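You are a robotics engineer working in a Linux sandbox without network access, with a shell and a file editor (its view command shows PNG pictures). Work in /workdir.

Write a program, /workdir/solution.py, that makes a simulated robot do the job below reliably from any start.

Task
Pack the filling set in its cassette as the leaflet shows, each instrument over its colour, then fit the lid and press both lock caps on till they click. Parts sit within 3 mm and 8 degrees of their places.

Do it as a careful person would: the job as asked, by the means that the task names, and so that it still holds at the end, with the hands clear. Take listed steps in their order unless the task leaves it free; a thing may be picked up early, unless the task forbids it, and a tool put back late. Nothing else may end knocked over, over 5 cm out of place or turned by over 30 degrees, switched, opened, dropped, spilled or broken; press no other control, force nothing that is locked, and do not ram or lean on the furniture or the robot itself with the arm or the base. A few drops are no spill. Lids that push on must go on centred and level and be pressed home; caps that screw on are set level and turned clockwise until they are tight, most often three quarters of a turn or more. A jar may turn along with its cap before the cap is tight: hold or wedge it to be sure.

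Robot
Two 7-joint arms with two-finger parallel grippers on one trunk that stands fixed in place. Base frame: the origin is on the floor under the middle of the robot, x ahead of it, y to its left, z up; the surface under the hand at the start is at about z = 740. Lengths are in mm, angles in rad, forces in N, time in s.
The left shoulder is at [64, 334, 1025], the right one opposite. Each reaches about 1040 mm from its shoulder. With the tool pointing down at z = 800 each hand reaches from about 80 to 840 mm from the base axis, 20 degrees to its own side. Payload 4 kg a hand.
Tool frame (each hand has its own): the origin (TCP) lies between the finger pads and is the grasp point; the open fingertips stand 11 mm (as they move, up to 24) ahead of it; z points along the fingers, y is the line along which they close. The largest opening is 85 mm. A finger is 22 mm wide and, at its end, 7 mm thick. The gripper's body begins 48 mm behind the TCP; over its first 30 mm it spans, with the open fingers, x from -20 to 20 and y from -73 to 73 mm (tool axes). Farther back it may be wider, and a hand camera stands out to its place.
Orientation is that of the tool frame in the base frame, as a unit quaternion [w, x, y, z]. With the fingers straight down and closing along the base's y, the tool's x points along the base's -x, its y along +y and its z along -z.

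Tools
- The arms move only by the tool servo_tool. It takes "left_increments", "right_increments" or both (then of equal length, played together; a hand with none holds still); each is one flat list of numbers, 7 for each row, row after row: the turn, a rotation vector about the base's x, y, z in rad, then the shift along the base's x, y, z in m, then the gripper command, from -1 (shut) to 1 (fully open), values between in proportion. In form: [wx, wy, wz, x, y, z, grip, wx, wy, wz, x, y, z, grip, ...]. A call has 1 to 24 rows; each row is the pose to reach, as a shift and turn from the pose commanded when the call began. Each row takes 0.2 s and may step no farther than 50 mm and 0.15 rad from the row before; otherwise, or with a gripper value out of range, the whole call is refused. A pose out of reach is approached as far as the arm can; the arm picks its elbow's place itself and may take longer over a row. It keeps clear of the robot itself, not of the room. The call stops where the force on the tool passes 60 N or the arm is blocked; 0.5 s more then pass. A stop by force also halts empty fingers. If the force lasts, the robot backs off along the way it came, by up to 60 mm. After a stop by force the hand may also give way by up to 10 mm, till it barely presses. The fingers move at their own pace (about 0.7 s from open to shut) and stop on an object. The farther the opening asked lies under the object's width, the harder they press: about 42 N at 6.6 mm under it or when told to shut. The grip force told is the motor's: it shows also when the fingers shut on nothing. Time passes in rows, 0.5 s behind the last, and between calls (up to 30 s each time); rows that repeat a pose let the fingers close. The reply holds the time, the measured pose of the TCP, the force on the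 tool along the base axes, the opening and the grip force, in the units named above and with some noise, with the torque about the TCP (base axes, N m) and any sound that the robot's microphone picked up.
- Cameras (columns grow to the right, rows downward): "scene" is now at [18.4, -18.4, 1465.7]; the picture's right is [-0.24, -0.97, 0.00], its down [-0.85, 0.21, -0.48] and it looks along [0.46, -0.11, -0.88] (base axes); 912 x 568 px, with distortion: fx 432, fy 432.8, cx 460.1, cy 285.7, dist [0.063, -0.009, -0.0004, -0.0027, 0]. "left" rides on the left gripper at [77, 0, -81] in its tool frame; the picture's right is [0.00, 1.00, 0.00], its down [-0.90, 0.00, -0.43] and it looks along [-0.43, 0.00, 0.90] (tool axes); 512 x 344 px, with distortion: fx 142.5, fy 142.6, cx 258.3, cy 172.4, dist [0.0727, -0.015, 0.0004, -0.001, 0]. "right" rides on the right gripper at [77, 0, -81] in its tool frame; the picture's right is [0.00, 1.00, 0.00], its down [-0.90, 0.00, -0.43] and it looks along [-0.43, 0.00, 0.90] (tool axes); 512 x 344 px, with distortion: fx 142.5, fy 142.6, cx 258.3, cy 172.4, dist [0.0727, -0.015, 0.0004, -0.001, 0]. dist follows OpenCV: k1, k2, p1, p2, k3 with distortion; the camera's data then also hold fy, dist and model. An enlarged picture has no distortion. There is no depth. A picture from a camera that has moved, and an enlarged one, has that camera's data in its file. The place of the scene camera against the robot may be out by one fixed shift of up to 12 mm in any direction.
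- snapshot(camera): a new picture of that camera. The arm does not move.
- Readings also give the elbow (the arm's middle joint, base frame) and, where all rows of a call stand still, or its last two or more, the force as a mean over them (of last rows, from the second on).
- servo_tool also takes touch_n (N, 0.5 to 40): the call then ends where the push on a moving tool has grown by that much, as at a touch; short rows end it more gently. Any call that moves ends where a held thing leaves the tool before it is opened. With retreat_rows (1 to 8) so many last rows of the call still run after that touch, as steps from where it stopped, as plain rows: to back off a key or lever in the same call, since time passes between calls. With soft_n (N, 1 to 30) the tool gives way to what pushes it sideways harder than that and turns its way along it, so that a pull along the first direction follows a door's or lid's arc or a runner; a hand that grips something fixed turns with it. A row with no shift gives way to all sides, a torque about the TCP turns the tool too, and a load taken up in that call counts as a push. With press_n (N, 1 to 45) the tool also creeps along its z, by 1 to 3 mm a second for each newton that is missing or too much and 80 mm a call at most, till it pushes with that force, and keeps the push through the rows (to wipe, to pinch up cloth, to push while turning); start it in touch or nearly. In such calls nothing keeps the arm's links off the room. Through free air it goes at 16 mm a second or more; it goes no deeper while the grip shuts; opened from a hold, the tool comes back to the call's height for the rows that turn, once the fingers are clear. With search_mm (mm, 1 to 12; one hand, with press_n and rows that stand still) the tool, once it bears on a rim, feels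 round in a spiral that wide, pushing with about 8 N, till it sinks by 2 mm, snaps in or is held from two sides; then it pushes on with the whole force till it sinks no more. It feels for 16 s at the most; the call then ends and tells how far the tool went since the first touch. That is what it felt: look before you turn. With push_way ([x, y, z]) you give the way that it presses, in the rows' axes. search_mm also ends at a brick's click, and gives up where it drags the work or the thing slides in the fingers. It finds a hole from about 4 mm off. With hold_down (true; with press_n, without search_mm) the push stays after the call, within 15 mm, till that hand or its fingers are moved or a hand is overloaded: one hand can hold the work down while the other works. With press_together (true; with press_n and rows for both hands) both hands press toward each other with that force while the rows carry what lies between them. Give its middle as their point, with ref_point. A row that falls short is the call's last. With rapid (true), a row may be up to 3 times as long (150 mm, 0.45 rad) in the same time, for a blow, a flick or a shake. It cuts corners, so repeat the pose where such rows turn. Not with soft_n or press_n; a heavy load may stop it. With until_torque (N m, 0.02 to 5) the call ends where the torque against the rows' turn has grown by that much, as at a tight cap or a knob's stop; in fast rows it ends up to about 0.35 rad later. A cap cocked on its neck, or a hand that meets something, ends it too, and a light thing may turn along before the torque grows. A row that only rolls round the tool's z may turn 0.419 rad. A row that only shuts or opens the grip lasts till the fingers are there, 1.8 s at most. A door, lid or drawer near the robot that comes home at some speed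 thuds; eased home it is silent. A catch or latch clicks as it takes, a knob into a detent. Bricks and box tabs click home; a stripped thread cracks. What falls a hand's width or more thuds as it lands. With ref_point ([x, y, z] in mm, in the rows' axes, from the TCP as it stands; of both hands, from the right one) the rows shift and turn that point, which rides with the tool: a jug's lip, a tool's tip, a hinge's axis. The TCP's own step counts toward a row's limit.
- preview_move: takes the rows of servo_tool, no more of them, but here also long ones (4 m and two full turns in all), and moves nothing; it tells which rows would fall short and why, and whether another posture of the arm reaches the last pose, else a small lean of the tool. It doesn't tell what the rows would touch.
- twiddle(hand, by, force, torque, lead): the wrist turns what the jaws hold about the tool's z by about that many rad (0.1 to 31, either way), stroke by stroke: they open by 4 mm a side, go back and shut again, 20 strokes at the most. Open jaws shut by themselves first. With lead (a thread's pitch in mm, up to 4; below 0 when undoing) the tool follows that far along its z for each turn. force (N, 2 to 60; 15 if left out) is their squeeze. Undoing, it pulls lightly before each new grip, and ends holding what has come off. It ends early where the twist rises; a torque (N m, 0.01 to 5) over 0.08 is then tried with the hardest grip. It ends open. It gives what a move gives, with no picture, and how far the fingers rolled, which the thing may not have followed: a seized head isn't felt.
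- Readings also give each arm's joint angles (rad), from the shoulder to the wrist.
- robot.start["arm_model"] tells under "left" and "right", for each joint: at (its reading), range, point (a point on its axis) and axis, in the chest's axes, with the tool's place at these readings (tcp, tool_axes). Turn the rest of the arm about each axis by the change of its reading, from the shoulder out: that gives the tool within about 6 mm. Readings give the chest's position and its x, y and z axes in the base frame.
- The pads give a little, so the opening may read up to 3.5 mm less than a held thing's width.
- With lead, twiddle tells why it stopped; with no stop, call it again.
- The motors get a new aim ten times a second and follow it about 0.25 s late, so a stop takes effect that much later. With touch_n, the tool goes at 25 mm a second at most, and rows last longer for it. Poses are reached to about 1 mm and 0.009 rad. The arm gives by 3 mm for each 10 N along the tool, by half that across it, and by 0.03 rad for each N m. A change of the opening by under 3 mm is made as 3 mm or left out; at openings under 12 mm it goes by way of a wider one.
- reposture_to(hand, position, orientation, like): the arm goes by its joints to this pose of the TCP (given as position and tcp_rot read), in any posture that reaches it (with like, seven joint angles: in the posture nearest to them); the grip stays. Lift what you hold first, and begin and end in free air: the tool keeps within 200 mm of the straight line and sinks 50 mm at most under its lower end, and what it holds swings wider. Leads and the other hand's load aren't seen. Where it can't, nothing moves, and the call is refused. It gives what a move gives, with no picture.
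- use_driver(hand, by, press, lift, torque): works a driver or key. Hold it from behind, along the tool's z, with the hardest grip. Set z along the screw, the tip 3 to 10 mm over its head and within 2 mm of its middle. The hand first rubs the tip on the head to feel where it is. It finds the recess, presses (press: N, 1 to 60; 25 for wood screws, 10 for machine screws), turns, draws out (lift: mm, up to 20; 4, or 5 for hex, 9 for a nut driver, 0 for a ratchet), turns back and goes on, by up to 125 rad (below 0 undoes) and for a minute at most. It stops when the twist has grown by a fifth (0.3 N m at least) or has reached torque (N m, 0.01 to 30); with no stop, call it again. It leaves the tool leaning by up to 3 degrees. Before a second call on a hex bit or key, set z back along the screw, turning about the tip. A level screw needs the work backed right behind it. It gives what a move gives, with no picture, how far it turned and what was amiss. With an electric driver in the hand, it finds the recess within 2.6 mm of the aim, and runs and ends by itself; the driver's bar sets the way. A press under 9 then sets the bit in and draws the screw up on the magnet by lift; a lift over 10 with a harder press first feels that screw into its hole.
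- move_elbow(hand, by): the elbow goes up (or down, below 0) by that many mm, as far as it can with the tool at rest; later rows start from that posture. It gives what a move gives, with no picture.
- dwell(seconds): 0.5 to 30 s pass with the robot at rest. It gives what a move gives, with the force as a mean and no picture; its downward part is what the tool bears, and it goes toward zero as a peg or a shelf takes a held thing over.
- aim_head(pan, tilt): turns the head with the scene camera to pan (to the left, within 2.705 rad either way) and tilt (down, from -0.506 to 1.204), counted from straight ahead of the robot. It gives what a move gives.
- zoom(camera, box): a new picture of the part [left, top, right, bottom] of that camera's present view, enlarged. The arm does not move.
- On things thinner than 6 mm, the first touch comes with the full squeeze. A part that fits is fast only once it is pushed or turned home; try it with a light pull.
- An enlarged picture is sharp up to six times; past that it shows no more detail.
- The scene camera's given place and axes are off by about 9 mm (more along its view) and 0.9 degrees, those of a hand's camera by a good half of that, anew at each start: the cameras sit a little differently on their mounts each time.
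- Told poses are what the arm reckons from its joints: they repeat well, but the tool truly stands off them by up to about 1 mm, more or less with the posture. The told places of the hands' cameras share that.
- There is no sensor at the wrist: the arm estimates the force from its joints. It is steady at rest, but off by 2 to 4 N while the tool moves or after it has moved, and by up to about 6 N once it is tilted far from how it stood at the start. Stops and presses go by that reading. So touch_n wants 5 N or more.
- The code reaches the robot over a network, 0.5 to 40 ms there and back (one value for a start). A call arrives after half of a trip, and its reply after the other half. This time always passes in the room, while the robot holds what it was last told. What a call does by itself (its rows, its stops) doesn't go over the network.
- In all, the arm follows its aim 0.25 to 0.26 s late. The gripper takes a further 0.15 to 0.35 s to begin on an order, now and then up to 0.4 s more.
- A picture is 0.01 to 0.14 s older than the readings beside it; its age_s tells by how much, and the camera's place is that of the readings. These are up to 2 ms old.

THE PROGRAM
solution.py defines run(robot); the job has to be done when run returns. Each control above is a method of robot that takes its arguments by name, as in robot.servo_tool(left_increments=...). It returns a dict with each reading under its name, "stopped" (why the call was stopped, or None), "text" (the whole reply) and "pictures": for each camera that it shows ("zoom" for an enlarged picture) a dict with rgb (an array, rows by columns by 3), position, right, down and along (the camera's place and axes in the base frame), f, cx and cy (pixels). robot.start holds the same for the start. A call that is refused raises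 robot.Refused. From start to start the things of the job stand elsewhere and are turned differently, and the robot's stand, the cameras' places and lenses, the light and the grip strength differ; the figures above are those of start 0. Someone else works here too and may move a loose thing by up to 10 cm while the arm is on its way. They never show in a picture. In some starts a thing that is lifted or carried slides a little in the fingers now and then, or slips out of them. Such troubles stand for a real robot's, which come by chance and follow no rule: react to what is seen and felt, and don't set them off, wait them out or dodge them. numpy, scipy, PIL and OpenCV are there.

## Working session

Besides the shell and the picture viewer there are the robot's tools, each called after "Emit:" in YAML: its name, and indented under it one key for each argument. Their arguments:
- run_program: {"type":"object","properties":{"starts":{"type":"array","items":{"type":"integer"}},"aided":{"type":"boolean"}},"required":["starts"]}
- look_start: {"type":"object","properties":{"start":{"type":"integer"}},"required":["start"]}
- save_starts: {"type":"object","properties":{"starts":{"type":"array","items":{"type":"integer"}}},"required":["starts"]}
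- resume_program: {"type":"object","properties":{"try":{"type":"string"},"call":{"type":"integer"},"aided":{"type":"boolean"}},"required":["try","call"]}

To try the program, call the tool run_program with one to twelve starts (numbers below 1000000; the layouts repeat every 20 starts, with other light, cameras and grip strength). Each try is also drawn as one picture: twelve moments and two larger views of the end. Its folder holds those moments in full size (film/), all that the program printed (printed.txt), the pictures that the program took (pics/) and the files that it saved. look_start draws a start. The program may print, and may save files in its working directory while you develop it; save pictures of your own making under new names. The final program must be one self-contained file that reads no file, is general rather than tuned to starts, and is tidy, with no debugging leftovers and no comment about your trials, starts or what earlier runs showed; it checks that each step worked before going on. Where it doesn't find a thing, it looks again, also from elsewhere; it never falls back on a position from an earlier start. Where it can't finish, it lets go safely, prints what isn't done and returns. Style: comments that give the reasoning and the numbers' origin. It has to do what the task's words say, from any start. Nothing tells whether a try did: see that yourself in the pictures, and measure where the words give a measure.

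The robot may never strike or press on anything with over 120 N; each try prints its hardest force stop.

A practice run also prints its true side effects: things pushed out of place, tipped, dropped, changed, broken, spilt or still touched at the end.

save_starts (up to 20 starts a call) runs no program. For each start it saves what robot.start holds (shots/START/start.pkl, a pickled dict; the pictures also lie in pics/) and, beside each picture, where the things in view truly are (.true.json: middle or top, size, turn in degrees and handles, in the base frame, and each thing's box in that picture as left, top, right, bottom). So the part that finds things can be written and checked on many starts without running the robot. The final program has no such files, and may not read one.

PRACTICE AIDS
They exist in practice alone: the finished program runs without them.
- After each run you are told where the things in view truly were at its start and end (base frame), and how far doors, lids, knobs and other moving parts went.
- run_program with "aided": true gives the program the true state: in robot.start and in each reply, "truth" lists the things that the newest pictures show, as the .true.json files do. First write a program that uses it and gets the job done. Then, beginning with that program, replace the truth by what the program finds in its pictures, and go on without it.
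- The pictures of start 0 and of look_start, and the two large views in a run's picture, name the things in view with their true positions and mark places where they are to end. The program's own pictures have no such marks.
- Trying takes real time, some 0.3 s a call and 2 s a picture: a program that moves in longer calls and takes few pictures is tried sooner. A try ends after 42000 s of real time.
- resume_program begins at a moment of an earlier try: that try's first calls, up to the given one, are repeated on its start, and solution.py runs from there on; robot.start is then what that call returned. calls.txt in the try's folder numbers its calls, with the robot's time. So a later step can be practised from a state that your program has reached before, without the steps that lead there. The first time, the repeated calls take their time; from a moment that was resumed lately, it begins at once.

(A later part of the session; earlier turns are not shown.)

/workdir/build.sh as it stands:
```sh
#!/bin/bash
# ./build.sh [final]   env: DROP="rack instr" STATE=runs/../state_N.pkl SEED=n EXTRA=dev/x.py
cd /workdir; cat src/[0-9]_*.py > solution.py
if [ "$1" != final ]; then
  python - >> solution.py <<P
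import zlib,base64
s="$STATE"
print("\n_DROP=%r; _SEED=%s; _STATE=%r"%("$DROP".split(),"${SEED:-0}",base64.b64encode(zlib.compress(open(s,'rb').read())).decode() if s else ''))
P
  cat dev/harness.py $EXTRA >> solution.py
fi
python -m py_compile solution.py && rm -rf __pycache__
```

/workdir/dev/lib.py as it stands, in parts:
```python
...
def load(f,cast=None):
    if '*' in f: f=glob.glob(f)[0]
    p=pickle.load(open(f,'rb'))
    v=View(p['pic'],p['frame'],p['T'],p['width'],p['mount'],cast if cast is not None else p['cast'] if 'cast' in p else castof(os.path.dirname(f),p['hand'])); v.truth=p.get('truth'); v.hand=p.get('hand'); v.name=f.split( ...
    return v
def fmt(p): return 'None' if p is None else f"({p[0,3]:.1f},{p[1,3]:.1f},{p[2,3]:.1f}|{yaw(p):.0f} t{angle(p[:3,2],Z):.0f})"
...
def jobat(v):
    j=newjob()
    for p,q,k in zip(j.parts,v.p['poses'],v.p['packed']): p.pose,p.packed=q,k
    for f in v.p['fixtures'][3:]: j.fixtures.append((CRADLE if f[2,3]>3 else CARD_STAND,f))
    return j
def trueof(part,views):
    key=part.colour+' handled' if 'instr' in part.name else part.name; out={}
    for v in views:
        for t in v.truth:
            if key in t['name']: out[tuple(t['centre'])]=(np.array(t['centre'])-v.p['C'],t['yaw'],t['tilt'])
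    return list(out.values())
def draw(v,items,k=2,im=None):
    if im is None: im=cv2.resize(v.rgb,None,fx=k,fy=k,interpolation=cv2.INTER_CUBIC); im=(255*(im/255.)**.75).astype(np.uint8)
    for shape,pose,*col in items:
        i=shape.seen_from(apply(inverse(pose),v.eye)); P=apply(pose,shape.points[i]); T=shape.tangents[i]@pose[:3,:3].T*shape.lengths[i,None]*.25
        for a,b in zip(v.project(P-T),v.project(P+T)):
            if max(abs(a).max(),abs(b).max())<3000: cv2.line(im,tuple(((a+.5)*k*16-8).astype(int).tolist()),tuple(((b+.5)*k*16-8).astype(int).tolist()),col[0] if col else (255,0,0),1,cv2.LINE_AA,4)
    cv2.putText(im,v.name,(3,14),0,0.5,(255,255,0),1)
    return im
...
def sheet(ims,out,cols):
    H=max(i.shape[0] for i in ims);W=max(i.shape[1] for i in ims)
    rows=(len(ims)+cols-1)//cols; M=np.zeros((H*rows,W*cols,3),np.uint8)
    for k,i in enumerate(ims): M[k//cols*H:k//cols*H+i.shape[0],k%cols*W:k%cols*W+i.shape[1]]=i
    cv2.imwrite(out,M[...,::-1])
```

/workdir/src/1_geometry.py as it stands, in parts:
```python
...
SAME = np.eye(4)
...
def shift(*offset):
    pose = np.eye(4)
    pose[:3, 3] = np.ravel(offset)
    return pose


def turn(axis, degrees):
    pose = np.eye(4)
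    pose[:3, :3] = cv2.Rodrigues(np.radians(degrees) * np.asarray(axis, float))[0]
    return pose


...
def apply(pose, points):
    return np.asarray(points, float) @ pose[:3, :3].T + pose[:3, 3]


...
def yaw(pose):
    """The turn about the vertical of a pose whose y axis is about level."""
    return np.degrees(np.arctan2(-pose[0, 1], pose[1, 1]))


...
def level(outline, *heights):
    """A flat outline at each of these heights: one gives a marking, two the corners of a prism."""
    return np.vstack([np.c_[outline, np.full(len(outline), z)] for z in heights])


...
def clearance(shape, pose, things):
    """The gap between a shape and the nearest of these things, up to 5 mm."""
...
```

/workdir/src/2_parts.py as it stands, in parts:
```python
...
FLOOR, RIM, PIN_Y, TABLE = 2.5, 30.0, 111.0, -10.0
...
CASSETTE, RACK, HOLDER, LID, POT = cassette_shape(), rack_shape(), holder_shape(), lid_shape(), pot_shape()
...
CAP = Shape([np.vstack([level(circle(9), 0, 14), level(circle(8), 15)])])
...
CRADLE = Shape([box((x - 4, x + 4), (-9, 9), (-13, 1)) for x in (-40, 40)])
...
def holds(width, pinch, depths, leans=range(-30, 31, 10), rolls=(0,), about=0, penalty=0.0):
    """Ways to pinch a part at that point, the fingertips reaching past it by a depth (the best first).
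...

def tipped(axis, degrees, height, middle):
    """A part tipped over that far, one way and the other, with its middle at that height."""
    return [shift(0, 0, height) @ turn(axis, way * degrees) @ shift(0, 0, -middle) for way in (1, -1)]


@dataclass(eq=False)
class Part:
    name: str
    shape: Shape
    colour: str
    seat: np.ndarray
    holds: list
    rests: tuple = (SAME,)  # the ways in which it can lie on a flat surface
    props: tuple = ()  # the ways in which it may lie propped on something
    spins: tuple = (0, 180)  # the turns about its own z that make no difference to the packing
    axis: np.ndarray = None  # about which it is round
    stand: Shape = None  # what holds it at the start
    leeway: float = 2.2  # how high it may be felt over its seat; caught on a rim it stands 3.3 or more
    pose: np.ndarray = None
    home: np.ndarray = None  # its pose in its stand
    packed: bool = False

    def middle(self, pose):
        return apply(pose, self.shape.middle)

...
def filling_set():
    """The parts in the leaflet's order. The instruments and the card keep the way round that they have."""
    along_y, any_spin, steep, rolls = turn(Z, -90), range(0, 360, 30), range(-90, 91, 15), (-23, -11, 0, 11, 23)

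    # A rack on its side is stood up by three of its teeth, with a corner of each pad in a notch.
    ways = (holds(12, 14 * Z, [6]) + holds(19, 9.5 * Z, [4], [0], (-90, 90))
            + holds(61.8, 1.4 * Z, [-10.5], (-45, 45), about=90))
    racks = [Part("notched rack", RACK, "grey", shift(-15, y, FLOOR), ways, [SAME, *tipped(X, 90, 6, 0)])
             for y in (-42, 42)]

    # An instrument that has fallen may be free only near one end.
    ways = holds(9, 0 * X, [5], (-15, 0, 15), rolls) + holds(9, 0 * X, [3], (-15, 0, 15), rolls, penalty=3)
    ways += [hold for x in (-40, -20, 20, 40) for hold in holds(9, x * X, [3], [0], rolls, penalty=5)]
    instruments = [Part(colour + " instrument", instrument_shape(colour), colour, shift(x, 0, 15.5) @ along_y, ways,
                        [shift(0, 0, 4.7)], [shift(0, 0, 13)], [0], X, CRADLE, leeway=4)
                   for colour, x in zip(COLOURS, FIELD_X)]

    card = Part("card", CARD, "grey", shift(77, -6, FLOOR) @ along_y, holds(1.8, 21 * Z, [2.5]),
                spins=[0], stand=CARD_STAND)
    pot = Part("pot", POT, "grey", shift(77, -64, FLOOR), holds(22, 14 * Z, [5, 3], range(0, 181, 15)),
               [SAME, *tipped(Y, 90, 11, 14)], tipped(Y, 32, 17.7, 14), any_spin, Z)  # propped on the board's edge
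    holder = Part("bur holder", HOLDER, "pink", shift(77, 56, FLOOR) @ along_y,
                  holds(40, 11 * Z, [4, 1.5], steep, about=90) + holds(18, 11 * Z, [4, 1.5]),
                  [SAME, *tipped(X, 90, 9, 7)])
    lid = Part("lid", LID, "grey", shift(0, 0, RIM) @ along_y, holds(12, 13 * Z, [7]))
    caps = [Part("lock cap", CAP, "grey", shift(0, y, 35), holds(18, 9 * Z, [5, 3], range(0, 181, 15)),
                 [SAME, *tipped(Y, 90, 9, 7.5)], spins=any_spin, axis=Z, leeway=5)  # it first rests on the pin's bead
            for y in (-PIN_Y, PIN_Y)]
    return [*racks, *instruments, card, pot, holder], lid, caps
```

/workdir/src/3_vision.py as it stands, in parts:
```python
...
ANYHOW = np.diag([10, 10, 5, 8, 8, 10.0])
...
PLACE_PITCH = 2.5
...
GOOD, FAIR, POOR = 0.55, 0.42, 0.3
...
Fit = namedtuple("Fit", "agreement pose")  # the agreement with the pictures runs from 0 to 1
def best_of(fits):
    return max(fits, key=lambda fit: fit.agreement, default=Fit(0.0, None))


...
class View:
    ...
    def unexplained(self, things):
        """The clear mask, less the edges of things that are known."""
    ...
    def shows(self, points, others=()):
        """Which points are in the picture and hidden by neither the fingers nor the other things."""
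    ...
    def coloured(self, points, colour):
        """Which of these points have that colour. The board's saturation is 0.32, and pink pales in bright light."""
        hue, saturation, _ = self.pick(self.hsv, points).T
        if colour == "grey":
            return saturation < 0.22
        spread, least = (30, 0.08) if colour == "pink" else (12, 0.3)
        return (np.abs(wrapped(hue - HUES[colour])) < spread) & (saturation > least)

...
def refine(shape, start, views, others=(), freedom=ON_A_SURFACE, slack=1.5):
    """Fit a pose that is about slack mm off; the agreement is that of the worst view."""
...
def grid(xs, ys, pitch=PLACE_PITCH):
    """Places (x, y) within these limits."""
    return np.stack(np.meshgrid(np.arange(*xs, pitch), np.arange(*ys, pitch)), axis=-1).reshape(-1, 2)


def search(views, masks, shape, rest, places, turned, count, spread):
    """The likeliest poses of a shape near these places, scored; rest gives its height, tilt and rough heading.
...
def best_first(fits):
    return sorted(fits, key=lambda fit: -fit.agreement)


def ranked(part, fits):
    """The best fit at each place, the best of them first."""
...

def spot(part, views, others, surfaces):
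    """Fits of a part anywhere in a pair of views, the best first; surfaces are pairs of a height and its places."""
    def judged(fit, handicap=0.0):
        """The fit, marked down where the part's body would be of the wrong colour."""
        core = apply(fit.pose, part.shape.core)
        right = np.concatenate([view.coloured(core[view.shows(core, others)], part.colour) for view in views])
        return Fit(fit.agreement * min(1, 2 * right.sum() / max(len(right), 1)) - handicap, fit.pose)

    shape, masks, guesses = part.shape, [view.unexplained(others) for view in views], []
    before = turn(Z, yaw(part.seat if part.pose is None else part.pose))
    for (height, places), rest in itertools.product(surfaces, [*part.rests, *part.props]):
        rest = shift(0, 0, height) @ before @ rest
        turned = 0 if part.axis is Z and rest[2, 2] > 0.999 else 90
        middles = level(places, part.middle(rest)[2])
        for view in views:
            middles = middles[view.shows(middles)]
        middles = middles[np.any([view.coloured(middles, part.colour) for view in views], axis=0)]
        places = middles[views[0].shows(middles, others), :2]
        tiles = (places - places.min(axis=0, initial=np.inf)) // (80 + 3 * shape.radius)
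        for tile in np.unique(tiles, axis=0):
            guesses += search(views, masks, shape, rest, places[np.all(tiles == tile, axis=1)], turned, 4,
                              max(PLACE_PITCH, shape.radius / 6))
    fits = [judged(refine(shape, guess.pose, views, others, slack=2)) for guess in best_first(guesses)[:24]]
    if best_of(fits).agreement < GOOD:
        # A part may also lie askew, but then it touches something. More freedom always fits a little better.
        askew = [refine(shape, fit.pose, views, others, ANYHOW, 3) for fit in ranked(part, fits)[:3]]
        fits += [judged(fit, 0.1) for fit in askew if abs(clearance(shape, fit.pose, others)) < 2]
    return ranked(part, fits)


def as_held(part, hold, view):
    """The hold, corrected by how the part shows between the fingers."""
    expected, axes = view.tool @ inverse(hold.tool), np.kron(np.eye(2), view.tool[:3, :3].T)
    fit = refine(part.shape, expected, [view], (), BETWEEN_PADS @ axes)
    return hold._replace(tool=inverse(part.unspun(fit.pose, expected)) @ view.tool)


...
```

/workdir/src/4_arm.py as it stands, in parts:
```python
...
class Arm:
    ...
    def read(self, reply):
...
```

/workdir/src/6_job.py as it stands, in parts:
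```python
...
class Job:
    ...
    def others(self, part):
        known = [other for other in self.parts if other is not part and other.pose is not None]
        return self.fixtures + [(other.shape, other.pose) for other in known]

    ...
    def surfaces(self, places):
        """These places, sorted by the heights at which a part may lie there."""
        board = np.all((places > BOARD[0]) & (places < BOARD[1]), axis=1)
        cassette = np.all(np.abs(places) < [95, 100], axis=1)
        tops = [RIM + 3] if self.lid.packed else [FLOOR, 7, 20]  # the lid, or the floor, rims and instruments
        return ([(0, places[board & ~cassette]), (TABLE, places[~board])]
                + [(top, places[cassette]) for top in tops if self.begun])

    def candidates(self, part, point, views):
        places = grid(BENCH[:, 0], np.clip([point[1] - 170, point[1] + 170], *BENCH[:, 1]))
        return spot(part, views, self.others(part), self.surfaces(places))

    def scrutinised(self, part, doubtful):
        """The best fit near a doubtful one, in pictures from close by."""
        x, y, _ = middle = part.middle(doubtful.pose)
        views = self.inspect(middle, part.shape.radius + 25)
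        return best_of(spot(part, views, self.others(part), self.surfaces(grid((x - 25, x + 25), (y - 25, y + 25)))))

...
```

View /tmp/a.png

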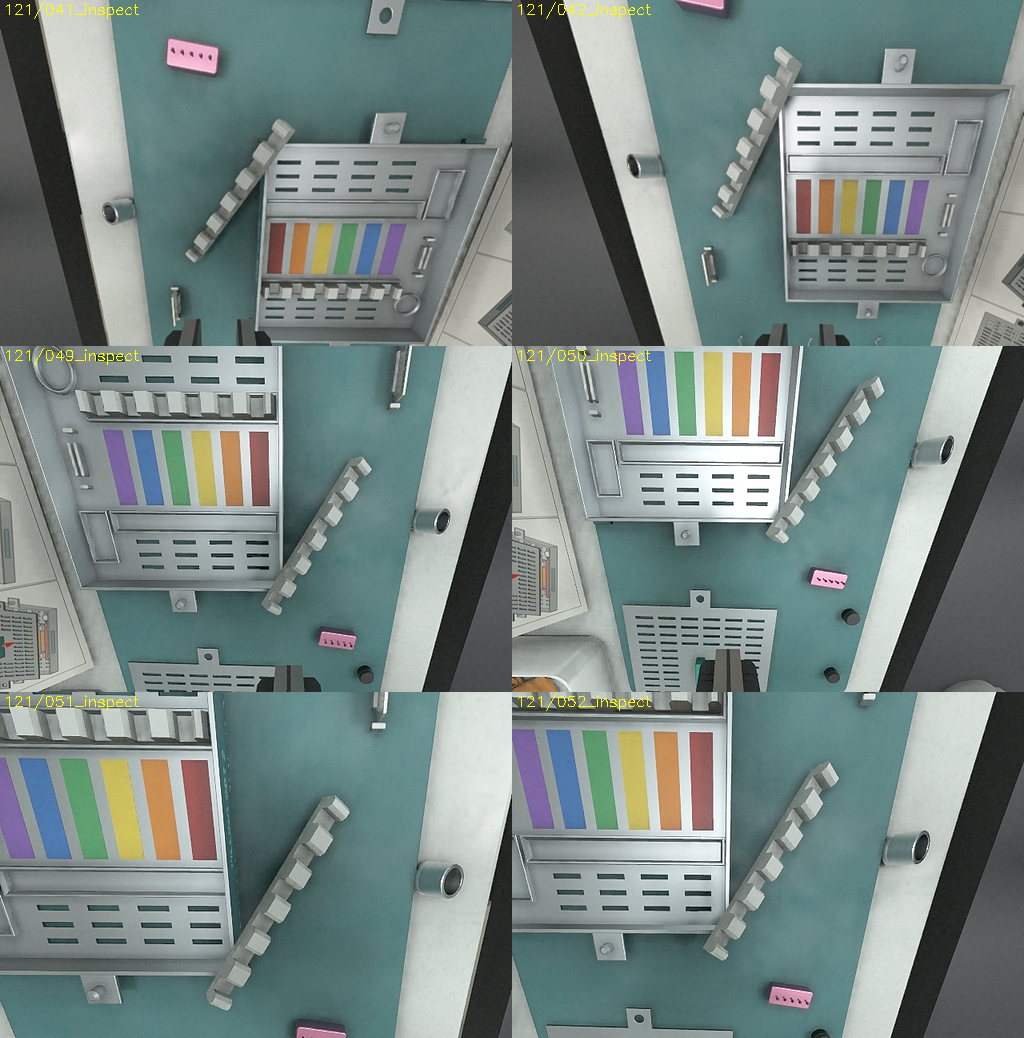

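```bash
cd /workdir && rm -rf /tmp/src_019 && cp -r src /tmp/src_019 && python - <<'P'
f='src/2_parts.py'; s=open(f).read()
old=s[s.index("def tipped(axis"):s.index("@dataclass")]
new='''def lying(shape, turned):
    """The pose of a shape that is turned so and lowered onto a surface, with its middle over the origin."""
    pose = turned @ shift(-shape.middle)
    return shift(0, 0, -apply(pose, shape.corners)[:, 2].min()) @ pose


def tipped(shape, axis, degrees=90):
    return [lying(shape, turn(axis, way * degrees)) for way in (1, -1)]


'''
s=s.replace(old,new)
s=s.replace('''    props: tuple = ()  # the ways in which it may lie propped on something
''','''    props: tuple = ()  # the ways in which it may be propped at the start
    slopes: tuple = ()  # the turns from a rest with which it may land on something after a fall
''')
s=s.replace('''    racks = [Part("notched rack", RACK, "grey", shift(-15, y, FLOOR), ways, [SAME, *tipped(X, 90, 6, 0)])
             for y in (-42, 42)]''','''    racks = [Part("notched rack", RACK, "grey", shift(-15, y, FLOOR), ways, [SAME, *tipped(RACK, X)], slopes=lengthwise)
             for y in (-42, 42)]''')
s=s.replace('''(-23, -11, 0, 11, 23)

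''','''(-23, -11, 0, 11, 23)
    lengthwise = [turn(Y, degrees) for degrees in (-21, -14, -7, 7, 14, 21)]
    all_round = [turn(Z, way) @ turn(Y, 1) @ turn(Z, -way) for way in range(0, 360, 45)]

''')
s=s.replace('''    all_round = [turn(Z, way) @ turn(Y, 1) @ turn(Z, -way) for way in range(0, 360, 45)]
''','''    all_round = [turn(apply(turn(Z, way), Y), degrees) for way in range(0, 360, 45) for degrees in (7, 14)]
''')
s=s.replace('''[shift(0, 0, 4.7)], [shift(0, 0, 13)], [0], X, CRADLE, leeway=4)''','''[shift(0, 0, 4.7)], [shift(0, 0, 13)], lengthwise, [0], X, CRADLE, leeway=4)''')
s=s.replace('''[SAME, *tipped(Y, 90, 11, 14)], tipped(Y, 32, 17.7, 14), any_spin, Z)  # propped on the board's edge''','''[SAME, *tipped(POT, Y)], tipped(POT, Y, 32), (), any_spin, Z)  # propped on the board's edge''')
s=s.replace('''[SAME, *tipped(X, 90, 9, 7)])''','''[SAME, *tipped(HOLDER, X)])''')
s=s.replace('''holds(12, 13 * Z, [7]))''','''holds(12, 13 * Z, [7]), slopes=all_round)''')
s=s.replace('''[SAME, *tipped(Y, 90, 9, 7.5)]''','''[SAME, *tipped(CAP, Y)]''')
open(f,'w').write(s)

f='src/3_vision.py'; s=open(f).read()
old=s[s.index("def spot("):s.index("def as_held(")]
new='''def spot(part, views, others, surfaces, fallen):
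    """Fits of a part anywhere in a pair of views, the best first; surfaces are pairs of a height and its places."""
    shape, masks = part.shape, [view.unexplained(others) for view in views]
    before = turn(Z, yaw(part.seat if part.pose is None else part.pose))

    def likeliest(rests):
        guesses = []
        for (height, places), rest in itertools.product(surfaces, rests):
            rest = shift(0, 0, height) @ before @ rest
            turned = 0 if part.axis is Z and rest[2, 2] > 0.999 else 90
            middles = level(places, part.middle(rest)[2])
            for view in views:
                middles = middles[view.shows(middles)]
            middles = middles[np.any([view.coloured(middles, part.colour) for view in views], axis=0)]
            places = middles[views[0].shows(middles, others), :2]
            tiles = (places - places.min(axis=0, initial=np.inf)) // (80 + 3 * shape.radius)
            for tile in np.unique(tiles, axis=0):
                guesses += search(views, masks, shape, rest, places[np.all(tiles == tile, axis=1)], turned, 4,
                                  max(PLACE_PITCH, shape.radius / 6))
        return best_first(guesses)[:24]

    def judged(fit, handicap=0.0):
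        """The fit, marked down where the part's body would be of the wrong colour."""
        core = apply(fit.pose, shape.core)
        right = np.concatenate([view.coloured(core[view.shows(core, others)], part.colour) for view in views])
        return Fit(fit.agreement * min(1, 2 * right.sum() / max(len(right), 1)) - handicap, fit.pose)

    fits = [judged(refine(shape, guess.pose, views, others, slack=2))
            for guess in likeliest([*part.rests, *part.props])]
    if best_of(fits).agreement < GOOD:
        # A part may also lie askew, but then it touches something. More freedom always fits a little better.
        sloping = [lying(shape, slope @ rest) for slope in part.slopes for rest in part.rests if fallen]
        askew = [refine(shape, guess.pose, views, others, ANYHOW, 3)
                 for guess in ranked(part, fits)[:3] + likeliest(sloping)]
        fits += [judged(fit, 0.1) for fit in askew if abs(clearance(shape, fit.pose, others)) < 2]
    return ranked(part, fits)


'''
s=s.replace(old,new)
open(f,'w').write(s)
f='src/6_job.py'; s=open(f).read()
s=s.replace("self.others(part), self.surfaces(places))","self.others(part), self.surfaces(places), self.begun)")
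s=s.replace('''        return best_of(spot(part, views, self.others(part), self.surfaces(grid((x - 25, x + 25), (y - 25, y + 25)))))''','''        surfaces = self.surfaces(grid((x - 25, x + 25), (y - 25, y + 25)))
        return best_of(spot(part, views, self.others(part), surfaces, self.begun))''')
open(f,'w').write(s)
P
grep -n "slopes" src/*.py | cut -c1-100
cat > dev/t_find.py <<'P'
exec(open('/workdir/dev/lib.py').read())
# usage: t_find.py rundir partindex n1 n2 ...  (n = first picture of a pair)
d=sys.argv[1]; k=int(sys.argv[2]); ims=[]
for n in map(int,sys.argv[3:]):
    V=[load(f'{d}/{m:03d}_*.pkl') for m in (n,n+1)]; j=jobat(V[0]); j.begun=True; p=j.parts[k]
    t=time.time(); pt=apply(V[0].camera,[0,0,250])*[1,1,0]
    F=j.candidates(p,pt,V)
    print(n,f'{time.time()-t:.0f}s',[f'{f.agreement:.2f}'+fmt(f.pose) for f in F[:3]],[(a.round().tolist(),b,c) for a,b,c in trueof(p,V)])
    ims+=[draw(v,[(p.shape,f.pose) for f in F[:1]],1) for v in V]
sheet(ims,'/tmp/a.png',2)
P
OMP_NUM_THREADS=1 python dev/t_find.py runs/020_start121 1 41 49 & OMP_NUM_THREADS=1 python dev/t_find.py runs/020_start121 0 3 7; wait
```

```text
src/2_parts.py:117:    slopes: tuple = ()  # the turns from a rest with which it may land on somethi
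src/2_parts.py:162:    racks = [Part("notched rack", RACK, "grey", shift(-15, y, FLOOR), ways, [SAME
src/2_parts.py:179:    lid = Part("lid", LID, "grey", shift(0, 0, RIM) @ along_y, holds(12, 13 * Z, 
src/3_vision.py:28:def slopes(image):
src/3_vision.py:60:        self.gx, self.gy = slopes(cv2.GaussianBlur(self.tone, (0, 0), 0.8))
src/3_vision.py:214:            products = slope_products(*slopes(sample(tone, pixels))[::-1])
src/3_vision.py:305:        sloping = [lying(shape, slope @ rest) for slope in part.slopes for rest 
41 159s ['0.59(-117.7,53.4,19.6|52 t24)', '0.31(-11.2,-83.5,26.0|-0 t90)', '0.30(-114.2,44.4,6.0|55 t90)'] [([-15.0, -42.0, 12.0], -90.0, 0), ([-122.0, 53.0, 28.0], -38.0, 24)]
49 146s ['0.59(-117.7,53.4,19.6|52 t24)', '0.35(-15.2,35.7,13.0|0 t90)', '0.35(-28.5,35.7,13.0|0 t90)'] [([-15.0, -42.0, 12.0], -90.0, 0), ([-122.0, 53.0, 28.0], -38.0, 24)]
3 164s ['0.50(-77.0,8.1,25.0|48 t21)', '0.40(-91.3,-10.3,30.8|48 t21)', '0.29(19.3,42.0,2.5|-0 t0)'] [([-73.0, 8.0, 33.0], -41.0, 20), ([-186.0, 55.0, 9.0], 0.0, 0)]
7 146s ['0.44(-79.7,13.1,26.0|53 t90)', '0.41(-94.7,-8.4,13.0|53 t90)', '0.41(-83.4,6.8,13.0|53 t90)'] [([-73.0, 8.0, 33.0], -41.0, 20), ([-186.0, 55.0, 9.0], 0.0, 0)]
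```

```bash
cd /workdir && cat > /tmp/a.py <<'P'
exec(open('/workdir/dev/lib.py').read())
import cProfile,pstats
d='runs/020_start121'; n=7
V=[load(f'{d}/{m:03d}_*.pkl') for m in (n,n+1)]; j=jobat(V[0]); j.begun=True; p=j.parts[0]
G=[]; _s=search
def search(*a):
    r=_s(*a); G.extend(r); return r
_r=refine; R=[]
def refine(*a,**k):
    r=_r(*a,**k); R.append((a[1],r,len(a)>4)); return r
pr=cProfile.Profile(); pr.enable()
F=j.candidates(p,np.array([-70,70,0]),V); pr.disable()
pstats.Stats(pr).sort_stats('cumtime').print_stats(12)
print(len(G))
for g in best_first(G)[:25]: print(f'{g.agreement:.3f}',fmt(g.pose),g.pose[:3,2].round(2))
for s,r,any_ in R:
    if any_ and r.agreement>.4: print(fmt(s),'->',f'{r.agreement:.2f}',fmt(r.pose),round(clearance(p.shape,r.pose,j.others(p)),1))
sheet([draw(v,[],1) for v in V],'/tmp/a.png',2)
P
OMP_NUM_THREADS=1 python /tmp/a.py | grep -v "^$" | cut -c1-130
```

```text
         8705012 function calls (8704910 primitive calls) in 165.006 seconds
   Ordered by: cumulative time
   List reduced from 252 to 12 due to restriction <12>
   ncalls  tottime  percall  cumtime  percall filename:lineno(function)
        1    0.000    0.000  165.007  165.007 <string>:1153(candidates)
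        1    0.001    0.001  165.005  165.005 <string>:680(spot)
        2    0.050    0.025  159.216   79.608 <string>:685(likeliest)
      147    0.420    0.003  151.387    1.030 /tmp/a.py:6(search)
      147   10.331    0.070  150.967    1.027 <string>:595(search)
     4340   14.466    0.003   85.743    0.020 <string>:613(maps)
  4396740   38.573    0.000   38.573    0.000 {scaleAdd}
     9962   20.176    0.002   24.990    0.003 <string>:438(edge_strength)
    28387   11.677    0.000   22.311    0.001 <string>:150(hides)
    20951   15.782    0.001   15.782    0.001 <string>:474(project)
    15803    0.811    0.000   14.436    0.001 <string>:162(seen_from)
   460951   12.486    0.000   12.486    0.000 {method 'reduce' of 'numpy.ufunc' objects}
588
0.433 (-80.7,12.4,30.5|-38 t90) [ 0.78 -0.62  0.  ]
0.431 (-80.7,12.0,26.0|-38 t90) [ 0.78 -0.62  0.  ]
0.424 (-80.7,12.5,26.0|53 t90) [ 0.8 -0.6  0. ]
0.424 (-78.4,12.7,8.5|54 t90) [ 0.81 -0.59  0.  ]
0.423 (-80.0,12.3,21.9|143 t90) [ 0.8 -0.6  0. ]
0.422 (-79.8,14.2,34.9|-37 t90) [ 0.8 -0.6  0. ]
0.421 (-81.2,11.3,21.9|-37 t90) [ 0.8 -0.6  0. ]
0.421 (-78.7,13.4,17.4|143 t90) [ 0.8 -0.6  0. ]
0.420 (-84.0,6.0,8.5|54 t90) [ 0.81 -0.59  0.  ]
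0.419 (-86.3,3.5,17.4|145 t90) [ 0.82 -0.57  0.  ]
0.419 (-80.0,12.1,13.0|54 t90) [ 0.8  -0.59  0.  ]
0.419 (-78.9,13.4,17.4|-37 t90) [ 0.8 -0.6  0. ]
0.416 (-80.5,13.7,34.3|-38 t90) [ 0.78 -0.62  0.  ]
0.415 (-94.5,-6.6,26.0|53 t90) [ 0.8 -0.6  0. ]
0.411 (-84.4,5.5,13.0|54 t90) [ 0.8  -0.59  0.  ]
0.408 (-91.8,-5.2,8.5|54 t90) [ 0.81 -0.59  0.  ]
0.408 (-94.0,-7.0,17.4|-37 t90) [ 0.8 -0.6  0. ]
0.406 (-95.6,-6.8,30.5|-38 t90) [ 0.78 -0.62  0.  ]
0.405 (-86.5,4.6,21.9|145 t90) [ 0.82 -0.57  0.  ]
0.405 (-72.2,22.0,17.4|143 t90) [ 0.8 -0.6  0. ]
0.404 (-87.0,4.0,26.0|145 t90) [ 0.82 -0.57  0.  ]
0.404 (-94.6,-4.8,34.9|-38 t90) [ 0.78 -0.62  0.  ]
0.403 (-91.6,-3.9,17.4|143 t90) [ 0.8 -0.6  0. ]
0.402 (-80.5,13.7,38.8|-38 t90) [ 0.78 -0.62  0.  ]
0.402 (-95.3,-8.8,13.0|54 t90) [ 0.8  -0.59  0.  ]
(-80.3,12.4,26.0|53 t90) -> 0.48 (-80.3,12.7,29.9|-18 t86) -1.4
(-80.7,12.4,30.5|-38 t90) -> 0.51 (-80.4,12.7,30.3|-19 t86) -0.8
(-80.7,12.0,26.0|-38 t90) -> 0.47 (-80.4,12.7,29.8|-18 t86) -1.4
(-79.8,14.2,34.9|-37 t90) -> 0.51 (-80.3,12.7,30.0|-18 t86) -1.3
(-81.2,11.3,21.9|-37 t90) -> 0.47 (-80.4,12.7,29.8|-18 t86) -1.4
(-80.5,13.7,34.3|-38 t90) -> 0.51 (-80.4,12.7,30.3|-19 t86) -0.8
(-95.6,-6.8,30.5|-38 t90) -> 0.47 (-94.8,-6.1,33.6|-18 t86) -2.0
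(-94.6,-4.8,34.9|-38 t90) -> 0.45 (-94.6,-6.1,31.8|-7 t86) -3.0
(-80.5,13.7,38.8|-38 t90) -> 0.51 (-80.4,12.7,30.3|-19 t86) -0.8
(-75.9,6.6,24.7|50 t14) -> 0.43 (-76.0,7.4,23.5|53 t14) -1.7
(-79.3,16.3,43.5|-38 t90) -> 0.52 (-80.3,12.8,30.7|-19 t86) -0.7
(-76.9,6.3,20.2|52 t14) -> 0.43 (-76.0,7.4,23.5|53 t14) -1.7
```

View /tmp/a.png

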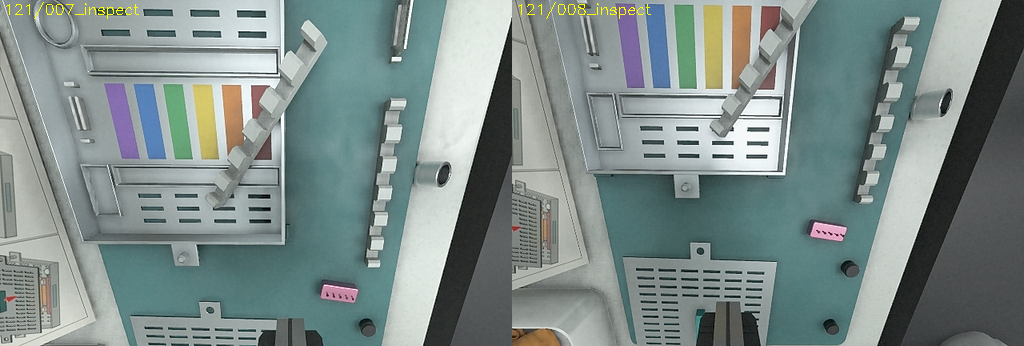

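```bash
cd /workdir && python - <<'P'
f='src/3_vision.py'; s=open(f).read()
s=s.replace("def spot(part, views, others, surfaces, fallen):","def spot(part, views, others, surfaces):")
s=s.replace('''    def likeliest(rests):
        guesses = []
        for (height, places), rest in itertools.product(surfaces, rests):''','''    def likeliest(grounds, rests):
        guesses = []
        for (height, places), rest in itertools.product(grounds, rests):''')
old=s[s.index("    fits = [judged(refine(shape, guess.pose, views, others, slack=2))\n"):s.index("def as_held(")]
new='''    fits = [judged(refine(shape, guess.pose, views, others, slack=2))
            for guess in likeliest(surfaces, [*part.rests, *part.props])]
    if best_of(fits).agreement < GOOD:
        # A part may also lie askew, but then it touches something. More freedom always fits a little better.
        guesses = ranked(part, fits)[:3]
        if part.pose is not None:
            near = [(top, places[np.linalg.norm(places - part.pose[:2, 3], axis=1) < 90]) for top, places in surfaces]
            guesses += likeliest(near, [lying(shape, slant @ rest) for slant in part.slants for rest in part.rests])
        askew = [refine(shape, guess.pose, views, others, ANYHOW, 3) for guess in guesses]
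        fits += [judged(fit, 0.1) for fit in askew if abs(clearance(shape, fit.pose, others)) < 2]
    return ranked(part, fits)


'''
s=s.replace(old,new); open(f,'w').write(s)
f='src/2_parts.py'; s=open(f).read()
s=s.replace("    slopes: tuple","    slants: tuple").replace("slopes=","slants="); open(f,'w').write(s)
f='src/6_job.py'; s=open(f).read()
s=s.replace("self.surfaces(places), self.begun)","self.surfaces(places))").replace("surfaces, self.begun))","surfaces))")
open(f,'w').write(s)
P
OMP_NUM_THREADS=1 python dev/t_find.py runs/020_start121 1 41 49 & OMP_NUM_THREADS=1 python dev/t_find.py runs/020_start121 0 3 5; wait
```

```text
41 68s ['0.59(-117.7,53.4,19.6|52 t24)', '0.45(-105.0,72.8,25.1|52 t24)', '0.31(-11.2,-83.5,26.0|-0 t90)'] [([-15.0, -42.0, 12.0], -90.0, 0), ([-122.0, 53.0, 28.0], -38.0, 24)]
49 63s ['0.59(-117.7,53.4,19.6|52 t24)', '0.35(-15.2,35.7,13.0|0 t90)', '0.35(-28.5,35.7,13.0|0 t90)'] [([-15.0, -42.0, 12.0], -90.0, 0), ([-122.0, 53.0, 28.0], -38.0, 24)]
3 74s ['0.49(-77.0,8.1,25.0|48 t21)', '0.40(-91.3,-10.3,30.8|48 t21)', '0.29(19.3,42.0,2.5|-0 t0)'] [([-73.0, 8.0, 33.0], -41.0, 20), ([-186.0, 55.0, 9.0], 0.0, 0)]
5 70s ['0.52(-76.8,7.9,24.5|48 t21)', '0.36(19.5,-91.4,13.0|0 t90)', '0.33(-23.9,-92.4,13.0|-1 t90)'] [([-73.0, 8.0, 33.0], -41.0, 20), ([-186.0, 55.0, 9.0], 0.0, 0)]
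```

```bash
cd /workdir && python - <<'P'
f='src/3_vision.py'; s=open(f).read()
s=s.replace('''        # A part may also lie askew, but then it touches something. More freedom always fits a little better.
''','''        # A part may also lie askew, but then it touches something. More freedom always fits a little better,
        # and the more so the smaller the shape is.
''')
s=s.replace("        fits += [judged(fit, 0.1) for fit in askew if","        handicap = min(3.5 / shape.radius, 0.1)\n        fits += [judged(fit, handicap) for fit in askew if")
open(f,'w').write(s)
P
STATE=runs/019_start121/state_92.pkl DROP="rack instr" SEED=2 ./build.sh
```

```text
(no output)
```

Emit:
resume_program:
  try: "019_start121"
  call: 92
  aided: true

```text
start 121: the program ran to its end; ended at 2560 s after 1250 calls; force stops 0; side effects: none; picture: runs/021_start121/film.png
truly, at the start (base frame, mm): small bur holder middle [320.0, 125.0, 762.0], turned 171.0 degrees; small steel pot middle [243.0, 4.0, 756.0], turned 150.0 degrees; indicator card middle [291.0, -100.0, 762.0], turned -90.0 degrees; notched rack middle [338.0, 20.0, 759.0], turned 0.0 degrees; notched rack middle [288.0, 20.0, 759.0], turned 0.0 degrees; red handled mirror middle [361.0, -291.0, 763.0], turned -90.0 degrees; orange handled probe middle [451.0, -290.0, 763.0], turned -90.0 degrees; yellow handled probe middle [540.0, -289.0, 763.0], turned -90.0 degrees; green handled excavator middle [316.0, -277.0, 763.0], turned -90.0 degrees; blue handled plugger middle [496.0, -277.0, 763.0], turned -90.0 degrees; purple handled burnisher middle [406.0, -277.0, 763.0], turned -90.0 degrees; slotted steel lid middle [470.0, 264.0, 760.0], turned -92.0 degrees; lock cap middle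 [287.0, 264.0, 757.0], turned -105.0 degrees; lock cap middle [281.0, 174.0, 757.0], turned 37.0 degrees; filling set cassette middle [474.0, -35.0, 771.0], turned -90.0 degrees; work board middle [416.0, -35.0, 751.0], turned -90.0 degrees
truly, at the end (base frame, mm): small bur holder middle [551.0, 21.0, 765.0], turned -90.0 degrees; small steel pot middle [551.0, -99.0, 765.0], turned -34.0 degrees; indicator card middle [551.0, -40.0, 765.0], turned -90.0 degrees; notched rack middle [460.0, -77.0, 762.0], turned 90.0 degrees; notched rack middle [459.0, 7.0, 762.0], turned -90.0 degrees; red handled mirror middle [399.0, -48.0, 766.0], turned -90.0 degrees; orange handled probe middle [423.0, -49.0, 766.0], turned -89.0 degrees; yellow handled probe middle [446.0, -47.0, 766.0], turned -90.0 degrees; green handled excavator middle [471.0, -34.0, 766.0], turned -90.0 degrees; blue handled plugger middle [495.0, -34.0, 766.0], turned -90.0 degrees; purple handled burnisher middle [519.0, -34.0, 766.0], turned -90.0 degrees; slotted steel lid middle [474.0, -35.0, 790.0], turned -90.0 degrees; lock cap middle [474.0, -146.0, 791.0], turned -45.0 degrees; lock cap middle [474.0, 76.0, 791.0], turned 97.0 degrees; orange t-shirt middle [725.0, 370.0, 779.0], its own corners (two of the hem, then the upper outer ends) [[644.0, 375.0, 746.0], [720.0, 393.0, 745.0], [741.0, 272.0, 745.0], [664.0, 443.0, 747.0]], the middle of its top edge [817.0, 318.0, 746.0], 17% lying open; linen tub middle [716.0, 360.0, 782.0], turned -90.0 degrees
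The set is packed and locked.
```

```bash
cd /workdir && cat > dev/story.sh <<'P'
#!/bin/bash
# the drops and what followed, with the inspections counted
awk '/inspect/{n++; next} /DROP|FIND|FAILED|UNFIN| plan |packed|   ! |end /{ if($0~/MOVE FAILED|heard: snap/) next; if(n){printf "      (%d looks)\n",n; n=0}; print}' $1/log.txt | grep -v "LOWER FAILED.* 0.0$" | sed -E 's/ instrument//; s/notched //; s/\.[0-9]([,|) ])/\1/g' | cut -c2-${W:-135}
P
chmod +x dev/story.sh; dev/story.sh runs/021_start121
```

```text
  93    0.0] plan rack right (-136,55,0|90 t0) (-15,-42,2|-0 t0) w 12 lean 0 0
 104  140.3] DROP
     (17 looks)
 185  517.1] FIND rack (-14,-53,13|0 t90) [([-15, -43, 14], -90, 32), ([-186, 55, 9], 0, 0)]
 186  517.1] plan rack left (-14,-53,13|0 t90) (-148,240,0|60 t0) w 61 lean 45 45
 191  531.8] TAKE FAILED rack
     (19 looks)
 281 1007.7] FIND rack (-15,-34,13|-0 t90) [([-15, -43, 14], -90, 32), ([-186, 55, 9], 0, 0)]
 284 1021.7] plan rack right (-15,-34,13|-0 t90) (-98,130,0|-150 t0) w 61 lean 45 45
 290 1029.7] TAKE FAILED rack
     (17 looks)
 371 1429.7] FIND rack (-14,-53,13|-0 t90) [([-15, -43, 14], -90, 32), ([-186, 55, 9], 0, 0)]
 372 1429.7] plan rack left (-14,-53,13|-0 t90) (-148,240,0|60 t0) w 61 lean 45 45
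 377 1444.1] TAKE FAILED rack
     (2 looks)
 386 1482.8] FIND rack (-15,-38,6|0 t31) [([-15, -43, 14], -90, 32), ([-186, 55, 9], 0, 0)]
 387 1482.8]    ! preview_move None ['left hand would fall short: row 5 (row 5: joint 7 at its end (1 is at the shoulder); short by 25
 388 1482.8]    ! preview_move None ['left hand would fall short: row 5 (row 5: joint 7 at its end (1 is at the shoulder); short by 25
 389 1482.8]    ! preview_move None ['left hand would fall short: row 5 (row 5: joint 7 at its end (1 is at the shoulder); short by 25
 390 1482.8]    ! preview_move None ['left hand would fall short: row 5 (row 5: joint 7 at its end (1 is at the shoulder); short by 25
 391 1482.8]    ! preview_move None ['left hand would fall short: row 5 (row 5: joint 7 at its end (1 is at the shoulder); short by 25
 392 1482.8]    ! preview_move None ['left hand would fall short: row 5 (row 5: joint 7 at its end (1 is at the shoulder); short by 25
 393 1482.8]    ! preview_move None ['left hand would fall short: row 5 (row 5: joint 7 at its end (1 is at the shoulder); short by 25
 394 1482.8]    ! preview_move None ['left hand would fall short: row 5 (row 5: joint 7 at its end (1 is at the shoulder); short by 25
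 398 1518.2] plan rack right (-15,-38,6|-179 t31) (-98,130,0|30 t0) w 61 lean 14 45
 425 1550.2] plan rack right (-97,129,0|29 t0) (-15,-42,2|-0 t0) w 12 lean 0 0
 450 1578.4] packed rack (-15,-41,2|-0 t0)
 451 1578.4] plan rack right (-185,55,0|90 t0) (-15,42,2|-0 t0) w 12 lean 0 0
 461 1589.7] DROP
     (1 looks)
 468 1598.5] FIND rack (-171,53,0|82 t0) [([-15, -41, 12], 90, 0), ([-171, 54, 9], -8, 0)]
 469 1598.5] plan rack right (-171,53,0|82 t0) (-15,42,2|-0 t0) w 12 lean 0 0
 493 1636.6] packed rack (-14,42,2|-0 t0)
 494 1636.6] plan red right (-112,-241,13|-90 t0) (-75,0,15|-90 t0) w 9 lean 23 23
 504 1648.7] DROP
     (1 looks)
 511 1658.7] FIND red (-112,-242,13|-89 t0) [([-113, -256, 13], -90, 45)]
 512 1658.7] plan red right (-112,-242,13|-89 t0) (-75,0,15|-90 t0) w 9 lean 23 23
 535 1685.7] packed red (-75,0,15|-90 t0)
 536 1685.7] plan orange right (-22,-241,13|-90 t0) (-51,0,15|-90 t0) w 9 lean 11 11
 544 1695.0] DROP
     (1 looks)
 551 1705.0] FIND orange (-22,-242,13|-89 t0) [([-23, -255, 13], -90, 45)]
 552 1705.0] plan orange right (-22,-242,13|-89 t0) (-51,0,15|-90 t0) w 9 lean 11 11
 575 1731.5] packed orange (-51,-0,15|-90 t0)
 576 1731.5] plan yellow right (67,-241,13|-90 t0) (-27,0,15|-90 t0) w 9 lean 0 0
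 585 1742.0] DROP
     (1 looks)
 592 1750.9] FIND yellow (39,-169,4|-89 t0) [([38, -182, 5], -90, 0)]
 593 1750.9] plan yellow right (39,-169,4|-89 t0) (-27,0,15|-90 t0) w 9 lean 0 0
 616 1779.9] packed yellow (-27,-0,15|-89 t0)
 617 1779.9] plan green right (-157,-241,13|-90 t0) (-3,0,15|-90 t0) w 9 lean 11 11
 626 1790.5] DROP
     (1 looks)
 633 1800.3] FIND green (-32,-43,33|-89 t0) [([-33, -44, 29], -89, 90)]
 634 1800.3] plan green right (-32,-43,33|-89 t0) (-3,0,15|-90 t0) w 9 lean 11 11
 760 1917.1] LOWER FAILED green 9.2
     (1 looks)
 778 1934.1] FIND green (-33,-44,24|-89 t0) [([-34, -43, 29], -90, 90)]
 779 1934.1] plan green right (-33,-44,24|-89 t0) (-3,0,15|-90 t0) w 9 lean 0 0
 802 1961.7] packed green (-2,-0,15|-89 t0)
 803 1961.7] plan blue right (22,-241,13|-90 t0) (21,0,15|-90 t0) w 9 lean 11 11
 812 1972.2] DROP
     (2 looks)
 823 1998.8] FIND blue (22,-146,25|-88 t8) [([21, -151, 24], -88, 134)]
 824 1998.8] plan blue right (22,-146,25|-88 t8) (21,0,15|-90 t0) w 9 lean 14 11
 845 2038.2] packed blue (21,-0,15|-90 t0)
 846 2038.2] plan purple right (-67,-241,13|-90 t0) (45,0,15|-90 t0) w 9 lean 11 11
 854 2047.4] DROP
     (1 looks)
 861 2056.5] FIND purple (-65,-241,13|-90 t0) [([-67, -242, 13], -90, 135)]
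 862 2056.5] plan purple right (-65,-241,13|-90 t0) (45,0,15|-90 t0) w 9 lean 11 11
 885 2082.8] packed purple (45,0,15|-89 t0)
 886 2082.8] plan card right (-183,-64,0|-90 t0) (77,-6,2|-90 t0) w 1 lean 0 0
 909 2108.1] packed card (77,-4,2|-90 t0)
 912 2114.4]    ! preview_move None ['left hand would fall short: row 7, 8, 9 (row 7: joint 7 at its end (1 is at the shoulder); short
 913 2114.4]    ! preview_move None ['left hand would fall short: row 7, 8, 9 (row 7: joint 7 at its end (1 is at the shoulder); short
 914 2114.4] plan pot left (-223,39,-4|5 t32) (77,-64,2|180 t0) w 22 lean 2 30
 967 2169.2] packed pot (76,-65,2|-0 t0)
 968 2169.2] plan bur holder left (-154,160,0|170 t0) (77,56,2|-90 t0) w 40 lean 0 0
 996 2205.8] packed bur holder (76,55,2|-88 t0)
     (3 looks)
1009 2216.8] FIND orange (-50,3,15|-89 t0) [([-51, -10, 16], -90, 45)]
1010 2216.8] plan orange left (-50,3,15|-89 t0) (-51,0,15|-90 t0) w 9 lean 0 0
1033 2244.8] packed orange (-50,-0,15|-89 t0)
     (2 looks)
1041 2250.6] FIND yellow (-26,1,20|-89 t0) [([-28, -9, 16], -90, 0)]
1042 2250.6] plan yellow left (-26,1,20|-89 t0) (-27,0,15|-90 t0) w 9 lean 0 0
1181 2377.3] LOWER FAILED yellow 9.2
     (1 looks)
1197 2392.8] FIND yellow (-27,3,15|-89 t0) [([-29, -9, 16], -89, 0)]
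1198 2392.8] plan yellow left (-27,3,15|-89 t0) (-27,0,15|-90 t0) w 9 lean 0 0
1221 2436.6] packed yellow (-26,-0,15|-89 t0)
1222 2436.6] plan lid left (-3,299,0|-91 t0) (0,0,30|-90 t0) w 12 lean 0 0
1245 2460.6] packed lid (0,0,30|-90 t0)
1246 2460.6] plan lock cap left (-186,299,0|-30 t0) (0,-111,35|30 t0) w 18 lean 15 15
1271 2487.0] packed lock cap (0,-111,35|0 t0)
1295 2513.3] plan lock cap left (-193,209,0|-30 t0) (0,111,35|30 t0) w 18 lean 15 15
1318 2537.2] packed lock cap (0,111,35|0 t0)
1342 2560.2] end 4640s
```

```bash
cd /workdir && grep -B1 "FIND" runs/021_start121/log.txt | grep spot | cut -c14-110; cat > /tmp/a.py <<'P'
exec(open('/workdir/dev/lib.py').read())
import re
for d in sys.argv[1:]:
  for l in open(d+'/log.txt'):
    m=re.search(r"spot #(\d+) (.*?) \['(\S+?)\((\S+),(\S+),(\S+)\|(\S+) t(\d+)",l)
    if not m or float(m[3])<.55 or int(m[8])>5: continue
    n=int(m[1]); 
    try: V=[load(f'{d}/{k:03d}_inspect*.pkl') for k in (n-1,n)]
    except: continue
    j=jobat(V[0])
    if j.lid.pose is None: continue
    p=[p for p in j.parts if p.name==m[2]]; p=([q for q in p if not q.packed]+p)[0]
    P=shift(*map(float,m.groups()[3:6]))@turn(Z,float(m[7]))
    a=refine(p.shape,P,V,j.others(p)); b=refine(p.shape,a.pose,V,j.others(p),ANYHOW,3)
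    T=min(trueof(p,V),key=lambda t:np.linalg.norm(t[0][:2]-P[:2,3]))
    print(n,p.name[:6],f'{a.agreement:.2f}',fmt(a.pose),f'{b.agreement:.2f}',fmt(b.pose),'cl %.1f %.1f'%(clearance(p.shape,a.pose,j.others(p)),clearance(p.shape,b.pose,j.others(p))),T[0].round())
P
OMP_NUM_THREADS=1 python /tmp/a.py runs/021_start121 runs/019_start134 runs/018_start110
```

```text
    spot #117 notched rack ['0.57(-15.0,-38.7,6.3|0.1 t31)', '0.36(-38.9,-46.2,7.0|-0.2 t0)']
    spot #128 notched rack ['0.64(-171.4,53.7,0.0|82.2 t0)', '0.54(-174.7,29.9,0.0|82.1 t0)']
    spot #136 red instrument ['0.84(-112.8,-242.1,13.0|-89.6 t0)', '0.53(-113.0,-215.9,13.0|-89.6
    spot #144 orange instrument ['0.88(-22.8,-242.0,13.0|-89.7 t0)']
    spot #152 yellow instrument ['0.88(39.0,-169.0,4.7|-89.5 t0)', '0.51(38.0,-152.5,13.0|-89.3 t
    spot #160 green instrument ['0.64(-32.7,-43.9,33.0|-89.5 t0)', '0.33(-34.8,-44.2,20.0|-91.2 t
    spot #165 green instrument ['0.71(-33.7,-44.3,24.7|-89.9 t0)', '0.54(-34.0,-31.4,33.0|-89.3 t
    spot #175 blue instrument ['0.61(22.0,-146.3,25.8|-91.2 t20)', '0.35(21.0,-109.0,30.5|-88.1 t
    spot #183 purple instrument ['0.82(-65.9,-241.4,13.0|-90.0 t0)']
    spot #205 orange instrument ['0.76(-50.8,3.1,15.5|-89.9 t0)', '0.61(-50.6,-10.8,20.0|-89.7 t0
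    spot #213 yellow instrument ['0.70(-26.7,1.2,20.0|-89.9 t0)', '0.55(-26.6,-11.9,20.0|-89.9 t0
    spot #218 yellow instrument ['0.76(-27.3,3.5,15.5|-89.7 t0)', '0.57(-27.3,-10.7,20.0|-89.9 t0
128 notche 0.64 (-171.4,53.7,0.0|82 t0) 0.64 (-171.6,53.8,0.0|82 t1) cl 0.0 -0.6 [-171.   54.    9.]
136 red in 0.84 (-112.8,-242.0,13.0|-90 t0) 0.84 (-112.7,-242.1,13.1|-90 t5) cl -3.6 -3.7 [-113. -256.   13.]
144 orange 0.88 (-22.8,-242.0,13.0|-90 t0) 0.88 (-22.8,-241.9,12.5|-90 t1) cl -3.9 -3.8 [ -23. -255.   13.]
152 yellow 0.88 (39.0,-169.0,4.7|-90 t0) 0.88 (39.1,-169.1,4.2|-90 t8) cl -0.1 -1.3 [  38. -182.    5.]
160 green  0.63 (-32.7,-44.1,33.0|-89 t0) 0.74 (-33.0,-43.8,30.6|-89 t5) cl -0.6 1.3 [-33. -44.  29.]
165 green  0.70 (-33.7,-44.4,24.7|-90 t0) 0.77 (-33.7,-43.8,27.7|-88 t17) cl -1.5 -0.2 [-34. -43.  29.]
183 purple 0.82 (-65.9,-241.4,13.0|-90 t0) 0.79 (-66.0,-241.3,12.6|-90 t4) cl -3.8 -3.9 [ -67. -242.   13.]
205 orange 0.76 (-50.8,3.1,15.5|-90 t0) 0.74 (-50.8,3.1,16.4|-90 t23) cl -0.2 -0.1 [-51. -10.  16.]
213 yellow 0.70 (-26.7,1.2,20.0|-90 t0) 0.71 (-26.7,1.4,20.8|-90 t7) cl 0.0 0.6 [-28.  -9.  16.]
218 yellow 0.75 (-27.3,3.5,15.5|-90 t0) 0.76 (-27.3,3.6,16.6|-90 t10) cl -0.6 -0.5 [-29.  -9.  16.]
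76 lock c 0.71 (-140.0,200.0,0.0|3 t0) 0.72 (-139.4,198.6,-0.1|5 t6) cl 0.0 -1.1 [-140.  200.    7.]
75 lid 0.93 (-23.7,236.7,0.0|-1 t0) 0.94 (-23.7,236.6,0.3|-1 t0) cl 0.0 -0.1 [-24. 237.  10.]
```

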